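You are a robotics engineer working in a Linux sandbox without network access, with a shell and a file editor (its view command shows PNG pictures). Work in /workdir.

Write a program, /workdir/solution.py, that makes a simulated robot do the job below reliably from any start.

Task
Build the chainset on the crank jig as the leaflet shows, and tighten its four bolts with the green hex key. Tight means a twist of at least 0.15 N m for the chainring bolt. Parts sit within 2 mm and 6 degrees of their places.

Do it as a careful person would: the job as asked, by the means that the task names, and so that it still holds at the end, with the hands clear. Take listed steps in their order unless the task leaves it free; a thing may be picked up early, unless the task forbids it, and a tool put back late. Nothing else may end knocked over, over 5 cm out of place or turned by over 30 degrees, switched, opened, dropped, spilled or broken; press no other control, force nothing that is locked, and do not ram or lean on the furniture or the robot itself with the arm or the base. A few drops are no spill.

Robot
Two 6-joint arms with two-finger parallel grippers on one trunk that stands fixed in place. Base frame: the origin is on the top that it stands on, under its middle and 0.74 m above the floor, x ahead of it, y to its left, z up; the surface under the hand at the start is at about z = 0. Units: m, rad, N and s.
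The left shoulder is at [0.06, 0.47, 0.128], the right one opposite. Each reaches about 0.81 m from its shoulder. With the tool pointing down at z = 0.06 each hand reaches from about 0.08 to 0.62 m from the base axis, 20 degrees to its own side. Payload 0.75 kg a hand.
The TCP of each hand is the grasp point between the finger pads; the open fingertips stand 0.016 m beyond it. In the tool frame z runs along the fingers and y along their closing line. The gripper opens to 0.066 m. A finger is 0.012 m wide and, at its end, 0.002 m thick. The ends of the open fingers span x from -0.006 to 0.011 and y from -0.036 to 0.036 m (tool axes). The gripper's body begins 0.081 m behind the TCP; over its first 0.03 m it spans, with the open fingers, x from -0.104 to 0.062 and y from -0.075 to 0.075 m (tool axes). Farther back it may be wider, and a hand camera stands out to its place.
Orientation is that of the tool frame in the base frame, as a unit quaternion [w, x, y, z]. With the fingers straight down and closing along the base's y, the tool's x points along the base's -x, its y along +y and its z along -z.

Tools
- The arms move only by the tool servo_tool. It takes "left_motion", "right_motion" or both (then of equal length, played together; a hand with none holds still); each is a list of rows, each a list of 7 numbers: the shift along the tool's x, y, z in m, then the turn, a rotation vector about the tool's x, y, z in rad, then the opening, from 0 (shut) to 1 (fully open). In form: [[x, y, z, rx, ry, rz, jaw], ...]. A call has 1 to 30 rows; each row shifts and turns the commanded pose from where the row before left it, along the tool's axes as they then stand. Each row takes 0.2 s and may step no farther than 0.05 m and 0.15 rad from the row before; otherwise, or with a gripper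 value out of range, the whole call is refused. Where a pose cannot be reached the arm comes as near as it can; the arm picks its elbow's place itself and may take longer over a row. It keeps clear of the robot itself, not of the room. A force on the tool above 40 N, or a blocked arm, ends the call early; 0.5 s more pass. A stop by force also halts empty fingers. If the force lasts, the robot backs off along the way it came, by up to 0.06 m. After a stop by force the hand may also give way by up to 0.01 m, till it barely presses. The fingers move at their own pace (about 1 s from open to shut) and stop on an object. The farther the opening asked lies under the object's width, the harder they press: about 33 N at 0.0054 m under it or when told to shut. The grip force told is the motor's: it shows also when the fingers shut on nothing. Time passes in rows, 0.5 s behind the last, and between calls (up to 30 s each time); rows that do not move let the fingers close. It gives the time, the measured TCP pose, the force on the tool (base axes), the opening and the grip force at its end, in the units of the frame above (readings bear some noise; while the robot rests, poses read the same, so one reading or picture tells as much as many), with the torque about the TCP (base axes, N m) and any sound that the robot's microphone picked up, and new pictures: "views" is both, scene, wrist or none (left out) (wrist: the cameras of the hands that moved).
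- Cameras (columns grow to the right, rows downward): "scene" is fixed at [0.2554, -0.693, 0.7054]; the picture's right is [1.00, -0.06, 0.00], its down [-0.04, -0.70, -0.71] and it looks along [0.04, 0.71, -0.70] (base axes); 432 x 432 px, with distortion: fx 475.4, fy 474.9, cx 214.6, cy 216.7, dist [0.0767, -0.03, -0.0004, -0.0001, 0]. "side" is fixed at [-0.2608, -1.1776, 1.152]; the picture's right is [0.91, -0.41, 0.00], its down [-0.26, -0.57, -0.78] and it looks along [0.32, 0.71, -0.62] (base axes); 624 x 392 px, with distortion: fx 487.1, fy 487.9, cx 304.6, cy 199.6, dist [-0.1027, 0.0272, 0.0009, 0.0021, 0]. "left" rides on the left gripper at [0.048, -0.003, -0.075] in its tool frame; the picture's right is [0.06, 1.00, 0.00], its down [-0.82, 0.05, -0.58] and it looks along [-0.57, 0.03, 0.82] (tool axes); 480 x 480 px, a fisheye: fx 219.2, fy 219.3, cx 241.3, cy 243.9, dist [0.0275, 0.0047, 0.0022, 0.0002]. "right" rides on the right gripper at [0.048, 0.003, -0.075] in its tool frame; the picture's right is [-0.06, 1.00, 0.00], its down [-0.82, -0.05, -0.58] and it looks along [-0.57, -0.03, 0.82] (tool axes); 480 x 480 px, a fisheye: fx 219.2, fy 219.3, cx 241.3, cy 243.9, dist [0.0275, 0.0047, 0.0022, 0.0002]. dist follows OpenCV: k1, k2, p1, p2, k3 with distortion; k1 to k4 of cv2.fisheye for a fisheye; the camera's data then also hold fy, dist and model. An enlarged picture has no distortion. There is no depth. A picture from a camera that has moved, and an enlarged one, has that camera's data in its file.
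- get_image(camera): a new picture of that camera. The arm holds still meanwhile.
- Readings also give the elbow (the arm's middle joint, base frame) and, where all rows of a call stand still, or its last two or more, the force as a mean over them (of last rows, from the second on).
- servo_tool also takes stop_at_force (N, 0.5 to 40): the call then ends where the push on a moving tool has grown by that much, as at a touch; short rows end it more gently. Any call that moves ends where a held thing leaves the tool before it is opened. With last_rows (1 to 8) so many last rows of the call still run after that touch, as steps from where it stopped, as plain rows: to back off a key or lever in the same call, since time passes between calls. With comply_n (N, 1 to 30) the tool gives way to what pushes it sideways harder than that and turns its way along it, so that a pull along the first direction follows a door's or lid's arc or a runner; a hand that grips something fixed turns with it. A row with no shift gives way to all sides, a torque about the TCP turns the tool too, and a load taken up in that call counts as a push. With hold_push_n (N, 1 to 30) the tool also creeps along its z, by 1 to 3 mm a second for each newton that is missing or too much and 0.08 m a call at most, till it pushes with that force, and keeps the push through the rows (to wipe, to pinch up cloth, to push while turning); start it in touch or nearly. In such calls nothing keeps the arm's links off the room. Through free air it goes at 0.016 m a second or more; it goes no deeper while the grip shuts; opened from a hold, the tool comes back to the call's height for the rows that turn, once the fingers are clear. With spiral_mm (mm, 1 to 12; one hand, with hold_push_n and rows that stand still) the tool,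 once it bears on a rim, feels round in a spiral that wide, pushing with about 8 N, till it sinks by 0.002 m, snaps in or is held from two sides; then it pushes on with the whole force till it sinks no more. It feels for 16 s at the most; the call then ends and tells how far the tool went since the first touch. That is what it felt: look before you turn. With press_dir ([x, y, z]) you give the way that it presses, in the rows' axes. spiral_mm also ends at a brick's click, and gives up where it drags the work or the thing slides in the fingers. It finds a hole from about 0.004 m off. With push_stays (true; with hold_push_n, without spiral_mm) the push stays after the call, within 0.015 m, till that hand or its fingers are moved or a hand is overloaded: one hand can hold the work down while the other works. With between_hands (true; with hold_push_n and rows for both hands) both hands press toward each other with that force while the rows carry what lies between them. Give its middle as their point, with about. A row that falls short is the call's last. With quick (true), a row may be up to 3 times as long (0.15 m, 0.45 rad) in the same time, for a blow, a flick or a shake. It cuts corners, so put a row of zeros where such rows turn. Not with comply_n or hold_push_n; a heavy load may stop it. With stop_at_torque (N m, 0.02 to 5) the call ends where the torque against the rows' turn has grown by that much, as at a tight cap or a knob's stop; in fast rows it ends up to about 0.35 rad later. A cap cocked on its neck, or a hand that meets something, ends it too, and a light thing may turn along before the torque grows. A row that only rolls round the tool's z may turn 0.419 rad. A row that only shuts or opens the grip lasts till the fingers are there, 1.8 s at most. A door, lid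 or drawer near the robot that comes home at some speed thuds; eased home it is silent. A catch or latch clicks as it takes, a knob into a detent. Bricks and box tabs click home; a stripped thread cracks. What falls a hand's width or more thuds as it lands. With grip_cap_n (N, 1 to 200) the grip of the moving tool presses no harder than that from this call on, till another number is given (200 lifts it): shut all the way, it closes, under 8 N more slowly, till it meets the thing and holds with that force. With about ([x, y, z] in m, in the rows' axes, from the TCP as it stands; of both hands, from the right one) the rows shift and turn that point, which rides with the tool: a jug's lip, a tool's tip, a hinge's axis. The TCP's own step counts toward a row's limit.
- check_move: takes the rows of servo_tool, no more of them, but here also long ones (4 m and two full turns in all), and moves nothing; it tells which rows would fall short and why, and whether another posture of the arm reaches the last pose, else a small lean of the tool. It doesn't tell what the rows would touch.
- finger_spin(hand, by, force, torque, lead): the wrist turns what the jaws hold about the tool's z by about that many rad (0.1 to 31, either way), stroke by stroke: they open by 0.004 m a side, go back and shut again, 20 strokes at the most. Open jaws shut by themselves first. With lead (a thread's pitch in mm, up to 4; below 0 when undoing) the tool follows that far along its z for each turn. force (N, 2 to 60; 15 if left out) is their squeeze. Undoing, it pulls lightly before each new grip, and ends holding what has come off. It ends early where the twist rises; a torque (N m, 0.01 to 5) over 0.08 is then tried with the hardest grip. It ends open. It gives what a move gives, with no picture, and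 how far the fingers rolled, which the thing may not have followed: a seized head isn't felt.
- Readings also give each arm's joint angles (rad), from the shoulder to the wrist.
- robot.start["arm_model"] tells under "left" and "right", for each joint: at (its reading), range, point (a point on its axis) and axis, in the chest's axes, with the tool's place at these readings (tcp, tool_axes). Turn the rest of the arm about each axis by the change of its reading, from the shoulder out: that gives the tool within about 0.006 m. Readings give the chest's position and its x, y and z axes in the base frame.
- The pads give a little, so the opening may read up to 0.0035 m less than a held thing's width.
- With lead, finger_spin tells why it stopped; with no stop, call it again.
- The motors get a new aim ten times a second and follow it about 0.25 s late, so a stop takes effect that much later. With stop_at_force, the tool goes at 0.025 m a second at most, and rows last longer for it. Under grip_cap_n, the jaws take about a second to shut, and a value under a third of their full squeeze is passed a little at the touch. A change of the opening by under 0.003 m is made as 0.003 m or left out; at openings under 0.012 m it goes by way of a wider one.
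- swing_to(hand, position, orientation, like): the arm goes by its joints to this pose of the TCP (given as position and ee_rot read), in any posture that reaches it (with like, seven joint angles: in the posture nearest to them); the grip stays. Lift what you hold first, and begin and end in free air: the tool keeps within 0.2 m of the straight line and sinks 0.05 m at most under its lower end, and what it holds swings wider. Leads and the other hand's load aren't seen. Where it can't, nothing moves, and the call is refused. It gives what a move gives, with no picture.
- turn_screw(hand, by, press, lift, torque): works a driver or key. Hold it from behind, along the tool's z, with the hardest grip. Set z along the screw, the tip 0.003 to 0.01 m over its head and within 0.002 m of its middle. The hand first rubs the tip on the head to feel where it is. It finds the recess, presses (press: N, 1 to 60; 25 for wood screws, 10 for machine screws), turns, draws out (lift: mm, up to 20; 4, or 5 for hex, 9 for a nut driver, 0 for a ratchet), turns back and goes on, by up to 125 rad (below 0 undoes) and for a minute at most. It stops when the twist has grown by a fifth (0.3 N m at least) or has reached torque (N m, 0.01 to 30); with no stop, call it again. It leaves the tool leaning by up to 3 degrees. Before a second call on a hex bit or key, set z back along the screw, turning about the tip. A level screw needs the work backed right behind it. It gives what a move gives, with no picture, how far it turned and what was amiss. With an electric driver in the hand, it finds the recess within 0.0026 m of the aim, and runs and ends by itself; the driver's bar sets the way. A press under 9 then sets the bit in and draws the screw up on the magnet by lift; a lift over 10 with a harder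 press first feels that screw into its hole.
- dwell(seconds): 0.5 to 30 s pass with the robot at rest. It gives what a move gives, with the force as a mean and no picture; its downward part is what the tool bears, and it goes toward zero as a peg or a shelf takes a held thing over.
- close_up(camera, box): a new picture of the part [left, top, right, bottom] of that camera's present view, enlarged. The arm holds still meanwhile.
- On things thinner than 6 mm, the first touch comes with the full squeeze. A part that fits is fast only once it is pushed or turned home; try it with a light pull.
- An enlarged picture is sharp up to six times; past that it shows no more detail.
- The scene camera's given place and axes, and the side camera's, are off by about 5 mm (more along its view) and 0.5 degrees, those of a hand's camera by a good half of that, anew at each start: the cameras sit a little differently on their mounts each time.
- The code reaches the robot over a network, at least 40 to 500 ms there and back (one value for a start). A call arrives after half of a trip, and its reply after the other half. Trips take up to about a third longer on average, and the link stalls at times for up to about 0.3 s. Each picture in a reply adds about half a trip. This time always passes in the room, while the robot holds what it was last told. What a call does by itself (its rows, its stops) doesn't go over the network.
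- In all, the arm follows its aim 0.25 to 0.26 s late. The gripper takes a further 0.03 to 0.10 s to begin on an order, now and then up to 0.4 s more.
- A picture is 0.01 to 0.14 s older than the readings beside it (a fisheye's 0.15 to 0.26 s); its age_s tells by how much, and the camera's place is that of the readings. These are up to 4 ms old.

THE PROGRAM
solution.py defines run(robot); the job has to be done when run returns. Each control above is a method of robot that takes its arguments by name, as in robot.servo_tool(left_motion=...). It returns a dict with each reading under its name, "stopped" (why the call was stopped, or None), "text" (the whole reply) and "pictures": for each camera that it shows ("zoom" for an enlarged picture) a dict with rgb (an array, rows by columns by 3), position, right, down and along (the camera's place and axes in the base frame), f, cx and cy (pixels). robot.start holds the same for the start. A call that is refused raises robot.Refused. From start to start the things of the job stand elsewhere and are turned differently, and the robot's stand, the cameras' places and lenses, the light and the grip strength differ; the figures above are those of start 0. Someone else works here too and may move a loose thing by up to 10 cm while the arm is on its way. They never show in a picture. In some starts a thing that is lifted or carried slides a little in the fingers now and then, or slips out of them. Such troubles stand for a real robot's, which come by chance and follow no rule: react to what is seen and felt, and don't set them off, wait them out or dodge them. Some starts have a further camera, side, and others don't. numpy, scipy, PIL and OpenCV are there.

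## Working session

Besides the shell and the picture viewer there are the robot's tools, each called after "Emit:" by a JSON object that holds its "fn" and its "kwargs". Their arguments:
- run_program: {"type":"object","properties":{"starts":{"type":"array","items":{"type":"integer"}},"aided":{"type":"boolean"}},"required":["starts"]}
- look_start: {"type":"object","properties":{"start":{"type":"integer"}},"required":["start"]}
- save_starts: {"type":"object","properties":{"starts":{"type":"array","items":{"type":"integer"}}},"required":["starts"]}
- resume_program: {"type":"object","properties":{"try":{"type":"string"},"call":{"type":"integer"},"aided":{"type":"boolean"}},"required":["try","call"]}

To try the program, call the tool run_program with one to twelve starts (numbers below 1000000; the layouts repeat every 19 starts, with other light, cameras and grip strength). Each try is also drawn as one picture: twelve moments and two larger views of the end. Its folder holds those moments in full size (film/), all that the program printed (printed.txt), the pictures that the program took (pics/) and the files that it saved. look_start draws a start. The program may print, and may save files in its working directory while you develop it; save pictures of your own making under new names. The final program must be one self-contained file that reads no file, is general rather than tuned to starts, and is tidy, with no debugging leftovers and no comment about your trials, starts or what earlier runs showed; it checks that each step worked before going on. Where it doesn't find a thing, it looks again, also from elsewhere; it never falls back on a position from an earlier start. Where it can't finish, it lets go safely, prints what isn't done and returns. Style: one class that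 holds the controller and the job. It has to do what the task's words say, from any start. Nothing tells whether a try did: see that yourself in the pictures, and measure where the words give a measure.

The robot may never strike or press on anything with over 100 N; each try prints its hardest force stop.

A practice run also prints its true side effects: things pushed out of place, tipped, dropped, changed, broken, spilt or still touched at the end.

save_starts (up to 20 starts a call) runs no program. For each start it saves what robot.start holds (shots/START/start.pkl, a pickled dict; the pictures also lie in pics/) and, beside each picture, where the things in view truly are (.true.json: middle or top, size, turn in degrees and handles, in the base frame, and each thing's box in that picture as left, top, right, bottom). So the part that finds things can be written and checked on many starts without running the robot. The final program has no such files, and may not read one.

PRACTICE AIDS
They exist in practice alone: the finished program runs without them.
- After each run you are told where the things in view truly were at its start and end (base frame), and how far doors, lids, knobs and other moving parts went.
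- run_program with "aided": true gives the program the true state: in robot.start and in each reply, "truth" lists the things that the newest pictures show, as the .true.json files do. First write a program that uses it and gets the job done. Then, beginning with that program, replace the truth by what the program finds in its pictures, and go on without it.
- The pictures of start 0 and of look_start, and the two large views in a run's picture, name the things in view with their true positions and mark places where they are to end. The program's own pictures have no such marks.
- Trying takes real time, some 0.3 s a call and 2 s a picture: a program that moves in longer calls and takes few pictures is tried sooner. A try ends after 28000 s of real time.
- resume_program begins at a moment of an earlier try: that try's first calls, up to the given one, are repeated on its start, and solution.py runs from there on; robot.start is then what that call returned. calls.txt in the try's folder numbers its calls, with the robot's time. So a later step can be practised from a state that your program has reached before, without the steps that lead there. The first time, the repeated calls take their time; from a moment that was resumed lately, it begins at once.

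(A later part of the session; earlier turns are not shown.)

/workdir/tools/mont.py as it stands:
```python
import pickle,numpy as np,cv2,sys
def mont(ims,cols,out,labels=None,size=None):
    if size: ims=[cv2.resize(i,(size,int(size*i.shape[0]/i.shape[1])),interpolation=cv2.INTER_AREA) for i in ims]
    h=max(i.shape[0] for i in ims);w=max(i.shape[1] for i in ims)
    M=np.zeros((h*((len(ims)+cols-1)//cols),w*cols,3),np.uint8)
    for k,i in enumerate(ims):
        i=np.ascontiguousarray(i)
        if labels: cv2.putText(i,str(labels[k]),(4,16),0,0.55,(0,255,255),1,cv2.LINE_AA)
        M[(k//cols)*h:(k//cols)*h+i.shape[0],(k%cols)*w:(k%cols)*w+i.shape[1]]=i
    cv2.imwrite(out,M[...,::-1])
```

```bash
cd /workdir && cat src/a_geom.py src/b_parts.py
```

```text
import itertools
from types import SimpleNamespace as Record

import cv2
import numpy as np
from scipy.linalg import block_diag
from scipy.spatial import ConvexHull
from scipy.spatial.transform import Rotation

# Lengths are in millimetres and angles in radians; a pose is a 4 x 4 matrix.
DEG = np.pi / 180
EX, EY, EZ = np.eye(3)


# ---------------------------------------------------------------- poses

def frame(shift=(0, 0, 0), turn=(0, 0, 0)):
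    pose = np.eye(4)
    pose[:3, :3] = cv2.Rodrigues(np.array(turn, float))[0]
    pose[:3, 3] = shift
    return pose


def at(x=0.0, y=0.0, z=0.0, yaw=0.0):
    return frame((x, y, z), (0, 0, yaw))


def nudge(six):
    return frame(six[:3], six[3:])


def six_of(pose):
    return np.r_[pose[:3, 3], Rotation.from_matrix(pose[:3, :3]).as_rotvec()]


def inv(pose):
    back = np.eye(4)
    back[:3, :3] = pose[:3, :3].T
    back[:3, 3] = -pose[:3, :3].T @ pose[:3, 3]
    return back


def apply(pose, points):
    return np.asarray(points) @ pose[:3, :3].T + pose[:3, 3]


def norm(v, axis=-1):
    return np.linalg.norm(v, axis=axis)


def unit(v):
    return v / (norm(v)[..., None] + 1e-12)


def wrap(angle, period=2 * np.pi):
    return (angle + period / 2) % period - period / 2


def yaw_of(pose):
    return np.arctan2(pose[1, 0], pose[0, 0])


def polar(radius, angle):
    return np.stack([radius * np.cos(angle), radius * np.sin(angle)], -1)


# ---------------------------------------------------------------- shapes

def circle(radius, centre=(0, 0), hole=False, corners=48):
    outline = polar(radius, np.linspace(0, 2 * np.pi, corners, endpoint=False)) + centre
    return outline[::-1] if hole else outline


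def oblong(x0, x1, y0, y1):
    return np.array([[x0, y0], [x1, y0], [x1, y1], [x0, y1]], float)


def rounded(x0, x1, y0, y1, radius):
    corners = oblong(x0 + radius, x1 - radius, y0 + radius, y1 - radius)
    return np.vstack([c + polar(radius, (k - 2 + np.linspace(0, 1, 7)) * np.pi / 2) for k, c in enumerate(corners)])


def turned(outline, angle):
    return np.asarray(outline, float) @ at(yaw=angle)[:2, :2].T


def prism(outlines, z0, z1, edges='top foot side', pitch=1.5, fillet=0.0, weight=1.0):
    """A solid between two heights; holes run clockwise. `edges` names those that pictures show."""
    corners = np.vstack(outlines)
    low, high = corners.min(0) - 0.5, corners.max(0) + 0.5
    cell = max(0.05, (high - low).max() / 1200)
    mask = np.zeros(np.ceil((high - low) / cell).astype(int)[::-1] + 1, np.uint8)
    cv2.fillPoly(mask, [np.round((o - low) / cell * 16).astype(np.int32) for o in outlines], 1, shift=4)
    return Record(outlines=outlines, low=np.r_[low, z0], high=np.r_[high, z1], cell=cell, mask=mask,
                  edges=edges.split(), pitch=pitch, fillet=fillet, weight=weight)


def inside(solid, points):
    cells = np.rint((points[..., :2] - solid.low[:2]) / solid.cell).astype(int)
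    rows, cols = solid.mask.shape
    hit = solid.mask[np.clip(cells[..., 1], 0, rows - 1), np.clip(cells[..., 0], 0, cols - 1)] > 0
    return hit & (points[..., 2] >= solid.low[2]) & (points[..., 2] <= solid.high[2])


def shape(solids, hulls=()):
    """A part made of prisms, and of convex hulls that only hide things.

    A sample of its level edges holds: point, tangent, a probe just outside, weight,
    which way its flat face looks (+1 or -1), the wall's height, and the fillet.
    """
    rows = [np.zeros((0, 13))]
    for solid in solids:
        wall = solid.high[2] - solid.low[2] if {'top', 'foot'} <= set(solid.edges) else np.inf
        for outline in solid.outlines:
            steps = np.roll(outline, -1, 0) - outline
            run = np.r_[0, np.cumsum(norm(steps))]
            count = max(16, int(run[-1] / solid.pitch))
            along = (np.arange(count) + 0.5) * run[-1] / count
            k = np.searchsorted(run, along) - 1
            tangent = np.c_[unit(steps[k]), np.zeros(count)]
            flat = np.c_[outline[k], np.zeros(count)] + tangent * (along - run[k])[:, None]
            outward = np.cross(tangent, EZ) * max(0.2, 1.5 * solid.cell)
            for name, z, up in (('top', solid.high[2], 1), ('foot', solid.low[2], -1)):
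                if name in solid.edges:
                    points = flat + z * EZ
                    buried = np.any([inside(other, points + outward - 0.1 * up * EZ) for other in solids], 0)
                    traits = np.tile([solid.weight, up, wall, solid.fillet], (count, 1))
                    rows.append(np.c_[points, tangent, points + outward + 0.15 * EZ, traits][~buried])
    return Record(solids=solids, samples=np.vstack(rows), hulls=[ConvexHull(h).equations for h in hulls])


def wires(segments, pitch=1.0):
    """A part that is only straight edges."""
    rows = []
    for a, b in np.array(segments, float):
        count = int(norm(b - a) / pitch)
        points = a + (b - a) * ((np.arange(count) + 0.5) / count)[:, None]
        rows.append(np.c_[points, np.tile(unit(b - a), (count, 1)), points, np.tile([1, 0, np.inf, 0], (count, 1))])
    return Record(solids=[], samples=np.vstack(rows), hulls=[])


def edge_samples(part, eye, focal):
    """The edges that the part shows toward `eye`: point, tangent, probe and weight."""
    samples = part.samples[:, :10].copy()
    up, wall, fillet = part.samples[:, 10:].T
    outward, sight = np.cross(samples[:, 3:6], EZ), eye - samples[:, :3]
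    frontal, overhead = np.sum(outward * sight, 1), up * sight[:, 2]
    contour = frontal * overhead < 0
    tangential = unit(np.c_[np.abs(overhead), np.abs(frontal)]) - 1
    samples[:, :3] += fillet[:, None] * (tangential[:, :1] * outward + (tangential[:, 1] * up)[:, None] * EZ)
    broad = wall * (np.abs(frontal) + 1e-6) * focal / np.sum(sight ** 2, 1) > 5
    samples[~contour, 9] *= 0.6
    rows = [samples[contour | (broad & (fillet < 0.6))]]
    for solid in part.solids:
        if 'side' not in solid.edges:
            continue
        count = max(2, int((solid.high[2] - solid.low[2]) / solid.pitch))
        heights = solid.low[2] + (np.arange(count) + 0.5) / count * (solid.high[2] - solid.low[2])
        for outline in solid.outlines:
            steps = unit(np.roll(outline, -1, 0) - outline)
            normals = np.c_[steps[:, 1], -steps[:, 0]]
            facing = np.sum(normals * (eye[:2] - outline), 1) > 0
            for k in np.flatnonzero(facing != np.roll(facing, 1)):
                points = np.c_[np.tile(outline[k], (count, 1)), heights]
                offset = np.r_[unit(normals[k] + normals[k - 1]), 0] * max(0.25, 2 * solid.cell)
                rows.append(np.c_[points, np.tile(EZ, (count, 1)), points + offset, np.full(count, solid.weight)])
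    return np.vstack(rows)


def blocked(part, eye, points):
    """Which points the part hides from `eye`; all in the part's frame."""
    rays = points - eye
    rays[np.abs(rays) < 1e-9] = 1e-9
    hidden = np.zeros(len(points), bool)
    for solid in part.solids:
        a, b = (solid.low - eye) / rays, (solid.high - eye) / rays
        enter, leave = np.maximum(np.minimum(a, b).max(1), 0), np.minimum(np.maximum(a, b).min(1), 1)
        k = np.flatnonzero((enter < leave) & ~hidden)
        if len(k):
            t = enter[k, None] + (leave - enter)[k, None] * np.linspace(0.01, 0.99, 14)
            hidden[k] = inside(solid, eye + t[..., None] * rays[k, None]).any(1)
    for planes in part.hulls:
        rate = rays @ planes[:, :3].T + 1e-12
        t = -(planes[:, :3] @ eye + planes[:, 3]) / rate
        hidden |= np.where(rate < 0, t, 0).max(1) < np.where(rate > 0, t, 1).min(1).clip(max=1)
    return hidden


# ---------------------------------------------------------------- the kit

POST_ANGLES = np.array([45, 135, 225, 315]) * DEG
POSTS = polar(38.0, POST_ANGLES)
CRANK_LENGTH, POST_TOP, SPIDER_TOP = 165.0, 33.0, 15.0
BOARD_TOP, BORE = 12.0, 5.38
BOLT_HEAD, BOLT_SHANK, BOLT_RADIUS = 8.0, 10.0, 6.5
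KEY_LENGTH, KEY_HANDLE = 103.0, 19.0

# Places on the board: x runs along it from the guard's end, y toward the leaflet.
JIG_HUB = at(-35, -75, 38)
STANDS = {'crank': at(-75, 100, 20), 'guard': at(-265, 70, 24), 'big': at(225, 75, 24), 'small': at(-225, -96, 24)}
PEGS = [at(195 + 36 * k, -62, 20) for k in range(4)]
RACK = [at(195 + 36 * k, -125, 24) for k in range(4)]
KEY_STAND = at(345, -10, 12)
KEY_BLOCK_TOP = 47.0


def board_shape():
    solids = [prism([oblong(-370, 370, -160, 160)], 0, BOARD_TOP, pitch=5),
              prism([oblong(181, 317, -137, -113)] + [circle(4.15, h[:2, 3], True) for h in RACK], BOARD_TOP, 24),
              prism([oblong(-16, 16, -16, 16) + KEY_STAND[:2, 3]], BOARD_TOP, KEY_BLOCK_TOP),
              prism([oblong(-75, 155, -120, -30)], BOARD_TOP, 25.8, 'top foot', 3, fillet=1.5)]
    for name, offset, half in (('small', 24.3, 51), ('guard', 34.2, 72), ('big', 31.6, 66)):
        solids += [prism([oblong(-half, half, y - 2.9, y + 2.9) + STANDS[name][:2, 3]], BOARD_TOP, 24, pitch=3,
                         weight=0.5) for y in (-offset, offset)]
    solids += [prism([oblong(x - 4.9, x + 4.9, -25, 25) + STANDS['crank'][:2, 3]], BOARD_TOP, 20, pitch=3, weight=0.5)
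               for x in (40, 135)]
    solids += [prism([circle(7.1, peg[:2, 3])], BOARD_TOP, 20, weight=0.5) for peg in PEGS]
    for x, shoulder in ((0, 15), (CRANK_LENGTH, 12)):
        centre = JIG_HUB[:2, 3] + (x, 0)
        solids += [prism([circle(shoulder, centre)], 25.8, 37.8), prism([circle(6.8, centre)], 37.8, 50, pitch=1),
                   prism([circle(4.85, centre)], 50, 52, 'top', 1)]
    return shape(solids)


def crank_shape():
    pedal = (CRANK_LENGTH, 0)
    solids = [prism([circle(16.8), circle(7.2, hole=True)], 0, 21, 'foot side'),
              prism([circle(16.7), circle(7.8, hole=True)], 21, 21.8, 'top', 1),
              prism([circle(13.2, pedal), circle(7.2, pedal, True)], 0, 12.5, 'foot side'),
              prism([circle(13.1, pedal), circle(7.8, pedal, True)], 12.5, 13.2, 'top', 1),
              prism([np.array([[12, -11.7], [155, -8.1], [155, 8.1], [12, 11.7]])], 0, 12, 'top foot', 3, fillet=0.7)]
    for angle, post in zip(POST_ANGLES, POSTS):
        solids += [prism([turned(rounded(10, 45.3, -8.8, 8.8, 4), angle)], 8.2, SPIDER_TOP, 'top foot', fillet=0.7,
                         weight=0.6),
                   prism([circle(4.8, post)], SPIDER_TOP, POST_TOP - 0.5, 'foot side', 1),
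                   prism([circle(4.3, post), circle(3.38, post, True)], POST_TOP - 0.5, POST_TOP, 'top', 0.6)]
    return shape(solids)


def ring_shape(rim, inner, boss=0.0):
    solids = [prism([rim, circle(inner, hole=True, corners=120)], 0, 3, 'top foot', 2)]
    lug = [[29.7, -4.95], [33.2, -9.5], [inner + 2, -9.5], [inner + 2, 9.5], [33.2, 9.5], [29.7, 4.95]]
    for angle, post in zip(POST_ANGLES, POSTS):
        solids.append(prism([turned(lug, angle), circle(BORE, post, True)], 0, 3, 'top foot', 0.8))
        if boss:
            solids.append(prism([circle(8.1, post), circle(BORE, post, True)], 3, 3 + boss, 'top', 0.8))
    return shape(solids)


def toothed(count, root, tip):
    along = np.array([0, 0.17, 0.27, 0.43, 0.57, 0.73, 0.83])
    rise = np.array([0, 0.12, 0.37, 1, 1, 0.37, 0.12])
    angles = (np.arange(count)[:, None] + along).ravel() * 2 * np.pi / count
    return polar(np.tile(root + rise * (tip - root), count), angles)


def finger_shade(opening, pad=1.5):
    """What the hand hides from its own camera, in the tool's frame."""
    wedge = [(x, y, 16 + pad) for x in (1.5 - pad, 11 + pad) for y in (-pad, 2 + pad)]
    wedge += [(23 + pad, 5 - pad, -39), (23 + pad, 21, -39), (-24 - pad, 8 - pad, -56), (-24, 28, -56)]
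    wedge += [(x, y, -80) for x in (-30, 23) for y in (8, 28)]
    knuckle = [(x, y, z) for x, z in ((23, -38), (31.5, -46), (33, -54), (30, -62), (20, -64)) for y in (5, 29)]
    hulls = [(np.array(h) + EY * opening / 2) * (1, side, 1) for h in (wedge, knuckle) for side in (1, -1)]
    return shape([], hulls + [list(itertools.product((-100, 22), (-75, 75), (-79, -120)))])


SHAPES = {
    'board': board_shape(),
    'crank': crank_shape(),
    'guard': ring_shape(circle(81.1, corners=120), 62.1, boss=4),
    'big': ring_shape(toothed(36, 68.8, 74.7), 59.2),
    'small': ring_shape(toothed(28, 52.7, 58.8), 45.65),
    'spacer': shape([prism([circle(8.25), circle(5.42, hole=True)], 0, 5, pitch=0.7)]),
    'bolt': shape([prism([circle(3.85)], 0, BOLT_SHANK, 'foot side', 0.5, fillet=0.9, weight=0.7),
                   prism([circle(BOLT_RADIUS)], BOLT_SHANK, BOLT_SHANK + BOLT_HEAD, pitch=0.5, fillet=0.55)]),
    'key': shape([prism([circle(3.0)], 0, KEY_LENGTH - KEY_HANDLE, 'foot side', 1),
                  prism([rounded(-7.9, 7.9, -34.8, 34.8, 4.5)], KEY_LENGTH - KEY_HANDLE, KEY_LENGTH, 'top foot',
                        fillet=4.5)]),
}
```

```bash
cd /workdir && cat src/c_vision.py src/d_arm.py && cat tools/dev.py tools/base.py tools/truth.py
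```

```text
# ---------------------------------------------------------------- pictures

def view_of(picture):
    """A picture with its lens, the place that it is read to have, and its colour gradients."""
    pose = np.eye(4)
    axes = np.stack([picture[k] for k in ('right', 'down', 'along')], 1)
    pose[:3, :3] = Rotation.from_matrix(axes).as_matrix()
    pose[:3, 3] = np.array(picture['position']) * 1000
    rgb = np.asarray(picture['rgb'])
    smooth = cv2.GaussianBlur(rgb.astype(np.float32), (0, 0), 1.0)
    tone = np.log(smooth + 0.25 * np.percentile(smooth, 75) + 8).astype(np.float32)
    slopes = [cv2.Scharr(tone, cv2.CV_32F, *order, scale=1 / 32) for order in ((1, 0), (0, 1))]
    grain = np.percentile(np.sqrt((slopes[0] ** 2 + slopes[1] ** 2).mean(2)), 35)
    return Record(rgb=rgb, read=pose, slopes=slopes, faint=0.006 + 2.0 * grain,
                  size=np.array(rgb.shape[1::-1]), centre=np.array([picture['cx'], picture['cy']]),
                  f=np.array([picture['f'], picture.get('fy', picture['f'])]),
                  lens=picture.get('model'), dist=picture.get('dist'))


def project(view, points):
    """Pixels of points given in the camera's frame."""
    if view.lens == 'fisheye':
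        off = norm(points[..., :2]) + 1e-9
        angle = np.arctan2(off, points[..., 2])
        bent = angle * np.polyval([*view.dist[3::-1], 1], angle ** 2)
        return view.centre + view.f * points[..., :2] * (bent / off)[..., None]
    flat = points[..., :2] / np.maximum(points[..., 2:], 1e-3)
    if view.lens == 'radial':
        r2 = np.minimum(np.sum(flat ** 2, -1, keepdims=True), 1.0)
        flat = flat * (1 + view.dist[0] * r2 + view.dist[1] * r2 ** 2)
    return view.centre + view.f * flat


def in_picture(view, points, margin=3):
    pixels = project(view, points)
    ahead = points[..., 2] > (0.45 if view.lens == 'fisheye' else 0.1) * norm(points)
    return ahead & np.all((pixels > margin) & (pixels < view.size - 1 - margin), -1)


def lookup(image, pixels):
    maps = np.asarray(pixels, np.float32)
    return cv2.remap(image, maps[..., 0], maps[..., 1], cv2.INTER_LINEAR, borderMode=cv2.BORDER_CONSTANT)


def seen_edges(view, parts, poses, wanted):
    """Visible edge samples of the wanted parts; `poses` place all parts in the camera's frame."""
    rows, owners = [], []
    for k in wanted:
        samples = edge_samples(parts[k], inv(poses[k])[:3, 3], view.f[0])
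        samples = samples[in_picture(view, apply(poses[k], samples[:, :3]))]
        for part, pose in zip(parts, poses):
            back = inv(pose)
            samples = samples[~blocked(part, back[:3, 3], apply(back @ poses[k], samples[:, 6:9]))]
        rows.append(samples)
        owners.append(np.full(len(samples), k))
    return np.vstack(rows), np.concatenate(owners)


def edge_pixels(view, samples, owners, place, x):
    """Pixels and normals of edge samples, and the pixels' derivatives by the unknowns `x`."""
    def spots(poses, columns):
        stack = np.array(poses)[owners]
        return project(view, np.einsum('nij,nj->ni', stack[:, :3, :3], columns) + stack[:, :3, 3])

    poses = place(x)
    pixels = spots(poses, samples[:, :3])
    tangents = unit(spots(poses, samples[:, :3] + 0.01 * samples[:, 3:6]) - pixels)
    slopes = [(spots(place(x + 1e-3 * step), samples[:, :3]) - pixels) / 1e-3 for step in np.eye(len(x))]
    return pixels, np.c_[tangents[:, 1], -tangents[:, 0]], np.stack(slopes, -1)


def edge_peaks(view, pixels, normals, reach):
    """Offsets along each normal at which the picture has an edge, and how clear each is (0 to 1)."""
    steps = np.arange(-reach - 1, reach + 2)
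    tangents = np.c_[-normals[:, 1], normals[:, 0]]
    line = pixels[:, None] + steps[None, :, None] * normals[:, None]
    gx, gy = (sum(lookup(slope, line + side * tangents[:, None]) for side in (-1.2, 0, 1.2)) / 3
              for slope in view.slopes)
    across, along = (np.sqrt(((gx * v[:, :1, None] + gy * v[:, 1:, None]) ** 2).mean(2)) for v in (normals, tangents))
    before, here, after = across[:, :-2], across[:, 1:-1], across[:, 2:]
    offsets = steps[1:-1] + np.clip(0.5 * (after - before) / np.maximum(2 * here - before - after, 1e-9), -0.5, 0.5)
    clear = here ** 2 / (here ** 2 + view.faint ** 2 + 6 * along[:, 1:-1] ** 2)
    return offsets, np.where((here >= before) & (here > after), clear ** 2, 0)


def rough_fits(view, pixels, normals, slopes, weights, count):
    """Best few values of the unknowns (unit normal priors) by a coarse-to-fine search."""
    pick = np.linspace(0, len(pixels) - 1, min(len(pixels), 260)).astype(int)
    pixels, normals, slopes, weights = pixels[pick], normals[pick], slopes[pick], weights[pick]
    _, spread, modes = np.linalg.svd(slopes.reshape(-1, slopes.shape[2]) / np.sqrt(len(pick)), full_matrices=False)
    moves = slopes @ modes.T
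    gx, gy = view.slopes
    xx, yy, xy = (gx * gx).mean(2), (gy * gy).mean(2), (gx * gy).mean(2)
    field = np.dstack([xx - yy, 2 * xy]) / (xx + yy + 4 * view.faint ** 2)[..., None]
    doubled = np.c_[normals[:, 0] ** 2 - normals[:, 1] ** 2, 2 * normals[:, 0] * normals[:, 1]]
    doubled *= (weights / weights.sum())[:, None]
    step = 2.0
    while np.prod(2 * np.floor(3 * spread / step) + 1) > 6000:
        step *= 1.25
    spans = [np.arange(-n, n + 1) * step / s for s, n in zip(spread + 1e-9, np.floor(3 * spread / step))]
    tries = np.array(list(itertools.product(*spans)))
    while True:
        tries = tries[norm(tries) < 4.5]
        blurred = cv2.GaussianBlur(field.astype(np.float32), (0, 0), 0.5 * step)
        spots = pixels + np.einsum('nij,tj->tni', moves, tries, optimize=True)
        scores = np.einsum('tni,ni->t', lookup(blurred, spots), doubled)
        order = np.argsort(-scores * np.exp(-0.012 * np.sum(tries ** 2, 1)))[:400]
        best = []
        for k in order:
            if len(best) < 14 and all(norm((tries[k] - b) * spread) > 1.2 * step for b in best):
                best.append(tries[k])
        if step <= 2.0:
            return [b @ modes for b in best[:count]]
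        step = max(step / 1.8, 2.0)
        spans = [[-step / s, 0, step / s] if 3 * s > step and k < 5 else [0] for k, s in enumerate(spread)]
        tries = (np.array(best)[:, None] + np.array(list(itertools.product(*spans)))).reshape(-1, len(spread))


def polish(view, pixels, normals, slopes, weights, x, start, widths):
    """Draws edge samples, linearised at `x`, to the picture's edges from the guess `start`."""
    rows = np.einsum('ni,nij->nj', normals, slopes)
    offsets, clear = edge_peaks(view, pixels + slopes @ (start - x), normals, int(2.5 * widths[0]) + 2)
    offsets = offsets + (rows @ (start - x))[:, None]
    share = weights / (1 + weights.sum() / 120)
    guess = start
    for width in widths:
        near = clear * np.exp(-0.5 * ((offsets - (rows @ (guess - x))[:, None]) / width) ** 2)
        total = near.sum(1)
        aim = (near * offsets).sum(1) / (total + 1e-12)
        trust = share * total / (total + 0.15) / (0.35 * width + 0.25) ** 2
        information = rows.T @ (rows * trust[:, None]) + np.eye(len(x))
        guess = np.linalg.solve(information, rows.T @ (trust * (aim + rows @ x)))
    near = clear * np.exp(-0.5 * ((offsets - (rows @ (guess - x))[:, None]) / 1.2) ** 2)
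    return guess, information, near.max(1)


def fit(view, parts, place, unknowns, wanted, start=None):
    """Fits the wanted parts' edges to a picture.

    `place(x)` gives the poses of all parts in the camera's frame; x has a unit normal prior.
    Without `start` the whole prior is searched. The result holds x, its covariance and,
    for each wanted part, the number of samples in view and the share of them that lie on edges.
    """
    x = np.zeros(unknowns) if start is None else start
    result = Record(x=x, cov=np.eye(unknowns), score=0.0, scores=dict.fromkeys(wanted, 0.0),
                    counts=dict.fromkeys(wanted, 0))
    for stage, widths in enumerate(((3, 2.5, 2, 1.6, 1.3), (2, 1.6, 1.3, 1, 1), (1.2, 1, 0.8, 0.8, 0.8))):
        samples, owners = seen_edges(view, parts, place(x), wanted)
        if len(samples) < 12:
            return result
        edges = (*edge_pixels(view, samples, owners, place, x), samples[:, 9])
        starts = rough_fits(view, *edges, 6) if stage == 0 and start is None else [x]
        if len(starts) > 1:
            trials = [polish(view, *edge_pixels(view, samples, owners, place, s), edges[3], s, s, widths) for s in starts]
        else:
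            trials = [polish(view, *edges, x, starts[0], widths)]
        x, information, hits = max(trials, key=lambda t: (t[2] @ edges[3]) * np.exp(-0.004 * t[0] @ t[0]))
    result.x, result.cov, result.score = x, np.linalg.inv(information), np.average(hits, weights=edges[3])
    for k in np.unique(owners):
        result.scores[k] = np.average(hits[owners == k], weights=edges[3][owners == k])
        result.counts[k] = int(np.sum(owners == k))
    return result


# ---------------------------------------------------------------- arms

SHOULDER = {'left': np.array([60.0, 470.0, 128.0]), 'right': np.array([60.0, -470.0, 128.0])}
MIRROR = {'left': np.array([-1, 1, 1, -1, 1, -1]), 'right': np.ones(6)}
UPPER_ARM, FOREARM, HAND = (59.55, 300.0), 300.0, 199.7
JOINT_LOW = np.array([-3.054, -1.815, 0.20, -3.054, -1.832, -3.054])
JOINT_HIGH = np.array([3.054, 1.221, 3.106, 3.054, 2.199, 3.054])
JOINT_AXES = np.array([EZ, EY, EY, EX, EY, EX])
LINKS = [np.eye(4), frame((UPPER_ARM[0], 0, UPPER_ARM[1]), (0, -np.pi / 2, 0)), at(FOREARM), np.eye(4), np.eye(4),
         frame((HAND, 0, 0), (0, np.pi / 2, 0))]


def chain(side, joints):
    """The frames that the six joints turn, and the tool's."""
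    pose, frames = frame(SHOULDER[side]), []
    for axis, angle, link in zip(JOINT_AXES, joints, LINKS):
        frames.append(pose @ frame(turn=axis * angle))
        pose = frames[-1] @ link
    return frames + [pose]


def forward(side, joints):
    return chain(side, joints)[-1]


def jacobian(side, joints):
    """Shift of the TCP and turn of the tool (base axes) for each joint."""
    *frames, tool = chain(side, joints)
    axes = np.array([f[:3, :3] @ axis for f, axis in zip(frames, JOINT_AXES)])
    return np.c_[np.cross(axes, tool[:3, 3] - np.array(frames)[:, :3, 3]), axes].T


def backward(side, tool):
    """Joint angles (elbow up, wrist bent down) for a tool pose, or None where it is too far."""
    wrist = tool[:3, 3] - HAND * tool[:3, 2] - SHOULDER[side]
    upper, span = np.hypot(*UPPER_ARM), norm(wrist)
    if not 120 < span < upper + FOREARM:
        return None
    slant = np.arctan2(*UPPER_ARM)
    lift = np.arccos((upper ** 2 + span ** 2 - FOREARM ** 2) / (2 * upper * span))
    bend = np.pi - np.arccos((upper ** 2 + FOREARM ** 2 - span ** 2) / (2 * upper * FOREARM))
    joints = [np.arctan2(wrist[1], wrist[0]), np.arccos(wrist[2] / span) - lift - slant, bend + slant]
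    forearm = frame(turn=EZ * joints[0]) @ frame(turn=EY * (joints[1] + joints[2] - np.pi / 2))
    m = forearm[:3, :3].T @ tool[:3, :3] @ LINKS[-1][:3, :3].T
    return np.array(joints + [np.arctan2(m[1, 0], -m[2, 0]), np.arccos(np.clip(m[0, 0], -1, 1)),
                              np.arctan2(m[0, 1], m[0, 2])])


def leeway(side, tool):
    """How far the joints stay from their ends and from a stretched elbow or wrist (negative: out of reach)."""
    joints = backward(side, tool)
    if joints is None:
        return -1.0
    return min((joints - JOINT_LOW).min(), (JOINT_HIGH - joints).min(), joints[2] - 0.4, joints[4] - 0.2)


def hand_pose(point, heading, lean=0.0):
    """Tool pose at a point: its camera faces along `heading`, and its wrist leans that way by `lean`."""
    return at(*point, heading) @ frame(turn=(0, np.pi + lean, 0))


import sys,pickle,time,os
sys.path.insert(0,'/workdir/tools')
from mont import mont
for f in ('a_geom','b_parts','c_vision','d_arm'):
    if os.path.exists(f'/workdir/src/{f}.py'): exec(compile(open(f'/workdir/src/{f}.py').read(),f,'exec'))
np.set_printoptions(precision=2,suppress=True,linewidth=200)
def overlay(view,parts,poses,wanted=None,scale=2,color=(0,255,0)):
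    s,o=seen_edges(view,parts,poses,range(len(parts)) if wanted is None else wanted)
    im=cv2.resize(view.rgb,None,fx=scale,fy=scale,interpolation=cv2.INTER_CUBIC)
    if len(s):
        st=np.array(poses)[o]; px=project(view,np.einsum('nij,nj->ni',st[:,:3,:3],s[:,:3])+st[:,:3,3])
        for u in (px+.5)*scale-.5: cv2.circle(im,tuple(np.rint(u*16).astype(int)),10*scale//2+4,color,-1,cv2.LINE_AA,4)
    return im
def read_pose(r,h):
    e=r[h+'_ee_rot']; T=np.eye(4); T[:3,:3]=Rotation.from_quat([*e[1:],e[0]]).as_matrix(); T[:3,3]=np.array(r[h+'_position'])*1000; return T
def read_joints(r,h):
    q=np.delete(r[h+'_joint angles'],2)*MIRROR[h]; T=read_pose(r,h); F=forward(h,q); J=jacobian(h,q)
    e=np.r_[T[:3,3]-F[:3,3],Rotation.from_matrix(T[:3,:3]@F[:3,:3].T).as_rotvec()]
    w=np.r_[[1/.1]*3,[1/.001]*3]
    return q+np.linalg.lstsq(np.vstack([J*w[:,None],np.eye(6)/.0006]),np.r_[e*w,np.zeros(6)],rcond=None)[0]
def plot(series,size=(480,360),title=''):
    im=np.full((size[1],size[0],3),255,np.uint8); A=np.vstack([np.c_[x,y] for x,y in series]); lo,hi=A.min(0),A.max(0); hi=hi+1e-9
    cols=[(0,0,200),(200,0,0),(0,150,0),(200,120,0),(150,0,150),(0,150,150),(0,0,0)]
    for (x,y),c in zip(series,cols):
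        u=(np.c_[x,y]-lo)/(hi-lo)*(np.array(size)-60)+30; u[:,1]=size[1]-u[:,1]; u=u.astype(np.int32)
        cv2.polylines(im,[u],False,c,1,cv2.LINE_AA)
        for p in u: cv2.circle(im,tuple(p),2,c,-1)
    cv2.putText(im,f'{title} x[{lo[0]:.3g},{hi[0]:.3g}] y[{lo[1]:.3g},{hi[1]:.3g}]',(4,16),0,.5,(0,0,0),1,cv2.LINE_AA)
    return im
def grid(im,scale=2,step=40,gain=1):
    im=cv2.resize(np.clip(255*(im/255.)**(1/gain),0,255).astype(np.uint8),None,fx=scale,fy=scale,interpolation=cv2.INTER_CUBIC)
    for x in range(0,im.shape[1]//scale,step):
        for y in range(0,im.shape[0]//scale,step):
            cv2.drawMarker(im,(int((x+.5)*scale),int((y+.5)*scale)),(0,255,0),cv2.MARKER_CROSS,5,1)
        cv2.putText(im,str(x),(x*scale,12),0,.4,(255,0,0),1,cv2.LINE_AA)
    for y in range(0,im.shape[0]//scale,step): cv2.putText(im,str(y),(0,y*scale+4),0,.4,(255,0,0),1,cv2.LINE_AA)
    return im
def rays(view,px):
    px=np.atleast_2d(np.array(px,float)); f=(px-view.centre)/view.f
    if view.lens=='fisheye':
        b=norm(f); a=b.copy()
        for _ in range(6): a=b/np.polyval([*view.dist[3::-1],1],a**2)
        return np.c_[f/b[:,None]*np.sin(a)[:,None],np.cos(a)]
    return unit(np.c_[f,np.ones(len(f))])
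def tri(origins,dirs):
    A=sum(np.eye(3)-np.outer(d,d) for d in dirs); b=sum((np.eye(3)-np.outer(d,d))@o for o,d in zip(origins,dirs)); return np.linalg.solve(A,b)
MOUNT={'left':nudge(np.array([47.8,-2.8,-75.2,-.49,-.4615,1.4595])),'right':nudge(np.array([47.9,3.5,-75.8,-.469,-.4978,1.5745]))}
import pickle
def read_pose(r,h):
    e=r[h+'_ee_rot']; T=np.eye(4); T[:3,:3]=Rotation.from_quat([*e[1:],e[0]]).as_matrix(); T[:3,3]=np.array(r[h+'_position'])*1000; return T
class X:
    def __init__(s,robot):
        s.robot=robot; s.r=robot.start; s.cmd={h:read_pose(s.r,h) for h in('left','right')}; s.log=[]; s.jaw={'left':1,'right':1}
        s.views={h:view_of(p) for h,p in robot.start['pictures'].items()}
        s.mount={h:inv(s.cmd[h])@s.views[h].read for h in s.cmd}
    def go(s,h,T=None,jaw=None,step=30,extra=0,tag='',**kw):
        T0=s.cmd[h]
        if T is None: T=T0
        if jaw is None: jaw=s.jaw[h]
        s.jaw[h]=jaw
        q0,q1=backward(h,T0),backward(h,T)
        n=int(max(norm(T[:3,3]-T0[:3,3])/step,np.abs(q1-q0).max()/0.08,norm(six_of(inv(T0)@T)[3:])/0.08))+1
        rows=[];prev=T0
        for i in range(1,n+1):
            Ti=forward(h,q0+(q1-q0)*i/n); d=six_of(inv(prev)@Ti); prev=Ti
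            rows.append([*map(float,d[:3]/1000),*map(float,d[3:]),jaw])
        rows+=[[0]*6+[jaw]]*extra
        while rows:
            s.r=s.robot.servo_tool(**{h+'_motion':rows[:30]},**kw); rows=rows[30:]
        s.cmd[h]=T
        for l in s.r['text'].split('\n'):
            if 'reach' in l or 'stop' in l: print(l)
        s.log.append(dict(kind='move',h=h,tag=tag,cmd=T,r={k:v for k,v in s.r.items() if k not in('pictures',)}))
        return s.r
    def zoom(s,h,target,half,tag=''):
        v=s.views[h]; C=read_pose(s.r,h)@s.mount[h] if h in s.cmd else v.read
        u=np.clip(project(v,apply(inv(C),target)),half,v.size-half)
        return s.box(h,[int(u[0]-half),int(u[1]-half),int(u[0]+half),int(u[1]+half)],tag)
    def box(s,h,box,tag=''):
        r=s.robot.close_up(camera=h,box=box)
        s.log.append(dict(kind='pic',h=h,tag=tag,box=box,pic=r['pictures']['zoom'],cmd=s.cmd.get(h),r={k:v for k,v in s.r.items() if k!='pictures'}))
        return r['pictures']['zoom']
    def full(s,h,tag=''):
        r=s.robot.get_image(camera=h)
        s.log.append(dict(kind='pic',h=h,tag=tag,box=None,pic=r['pictures'][h],cmd=s.cmd.get(h),r={k:v for k,v in s.r.items() if k!='pictures'}))
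    def save(s): pickle.dump(s.log,open('log.pkl','wb'))
def read_joints(r,h):
    q=np.delete(r[h+'_joint angles'],2)*MIRROR[h]; T=read_pose(r,h); F=forward(h,q); J=jacobian(h,q)
    e=np.r_[T[:3,3]-F[:3,3],Rotation.from_matrix(T[:3,:3]@F[:3,:3].T).as_rotvec()]
    w=np.r_[[1/.1]*3,[1/.001]*3]
    return q+np.linalg.lstsq(np.vstack([J*w[:,None],np.eye(6)/.0006]),np.r_[e*w,np.zeros(6)],rcond=None)[0]
import json,glob,numpy as np,pickle
def truth(s):
    out={}
    for f in sorted(glob.glob(f'/workdir/shots/{s}/pics/*.true.json')):
        for t in json.load(open(f))['things']:
            out[(t['name'],tuple(t['centre']))]=t
    return list(out.values())
if __name__=='__main__':
  for s in range(19):
    T=truth(s)
    b=[t for t in T if t['name']=='chainset board'][0]
    a=np.radians(b['yaw']);R=np.array([[np.cos(a),-np.sin(a)],[np.sin(a),np.cos(a)]])
    st=pickle.load(open(f'/workdir/shots/{s}/start.pkl','rb'))
    print('==',s,b['centre'],b['yaw'],b['size'],list(st['pictures']), st['pictures']['scene']['position'], st['chest position'])
    line=''
    for t in sorted(T,key=lambda t:t['name']):
        if t is b: continue
        l=R.T@(np.array(t['centre'][:2])-b['centre'][:2])
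        line+=f"{t['name'].replace('chainring ','')[:9]}({l[0]*1000:.0f},{l[1]*1000:.0f},{t['centre'][2]*1000:.0f};{(t['yaw']-b['yaw']+180)%360-180:.0f},{t['tilt']}) "
    print(line)
```

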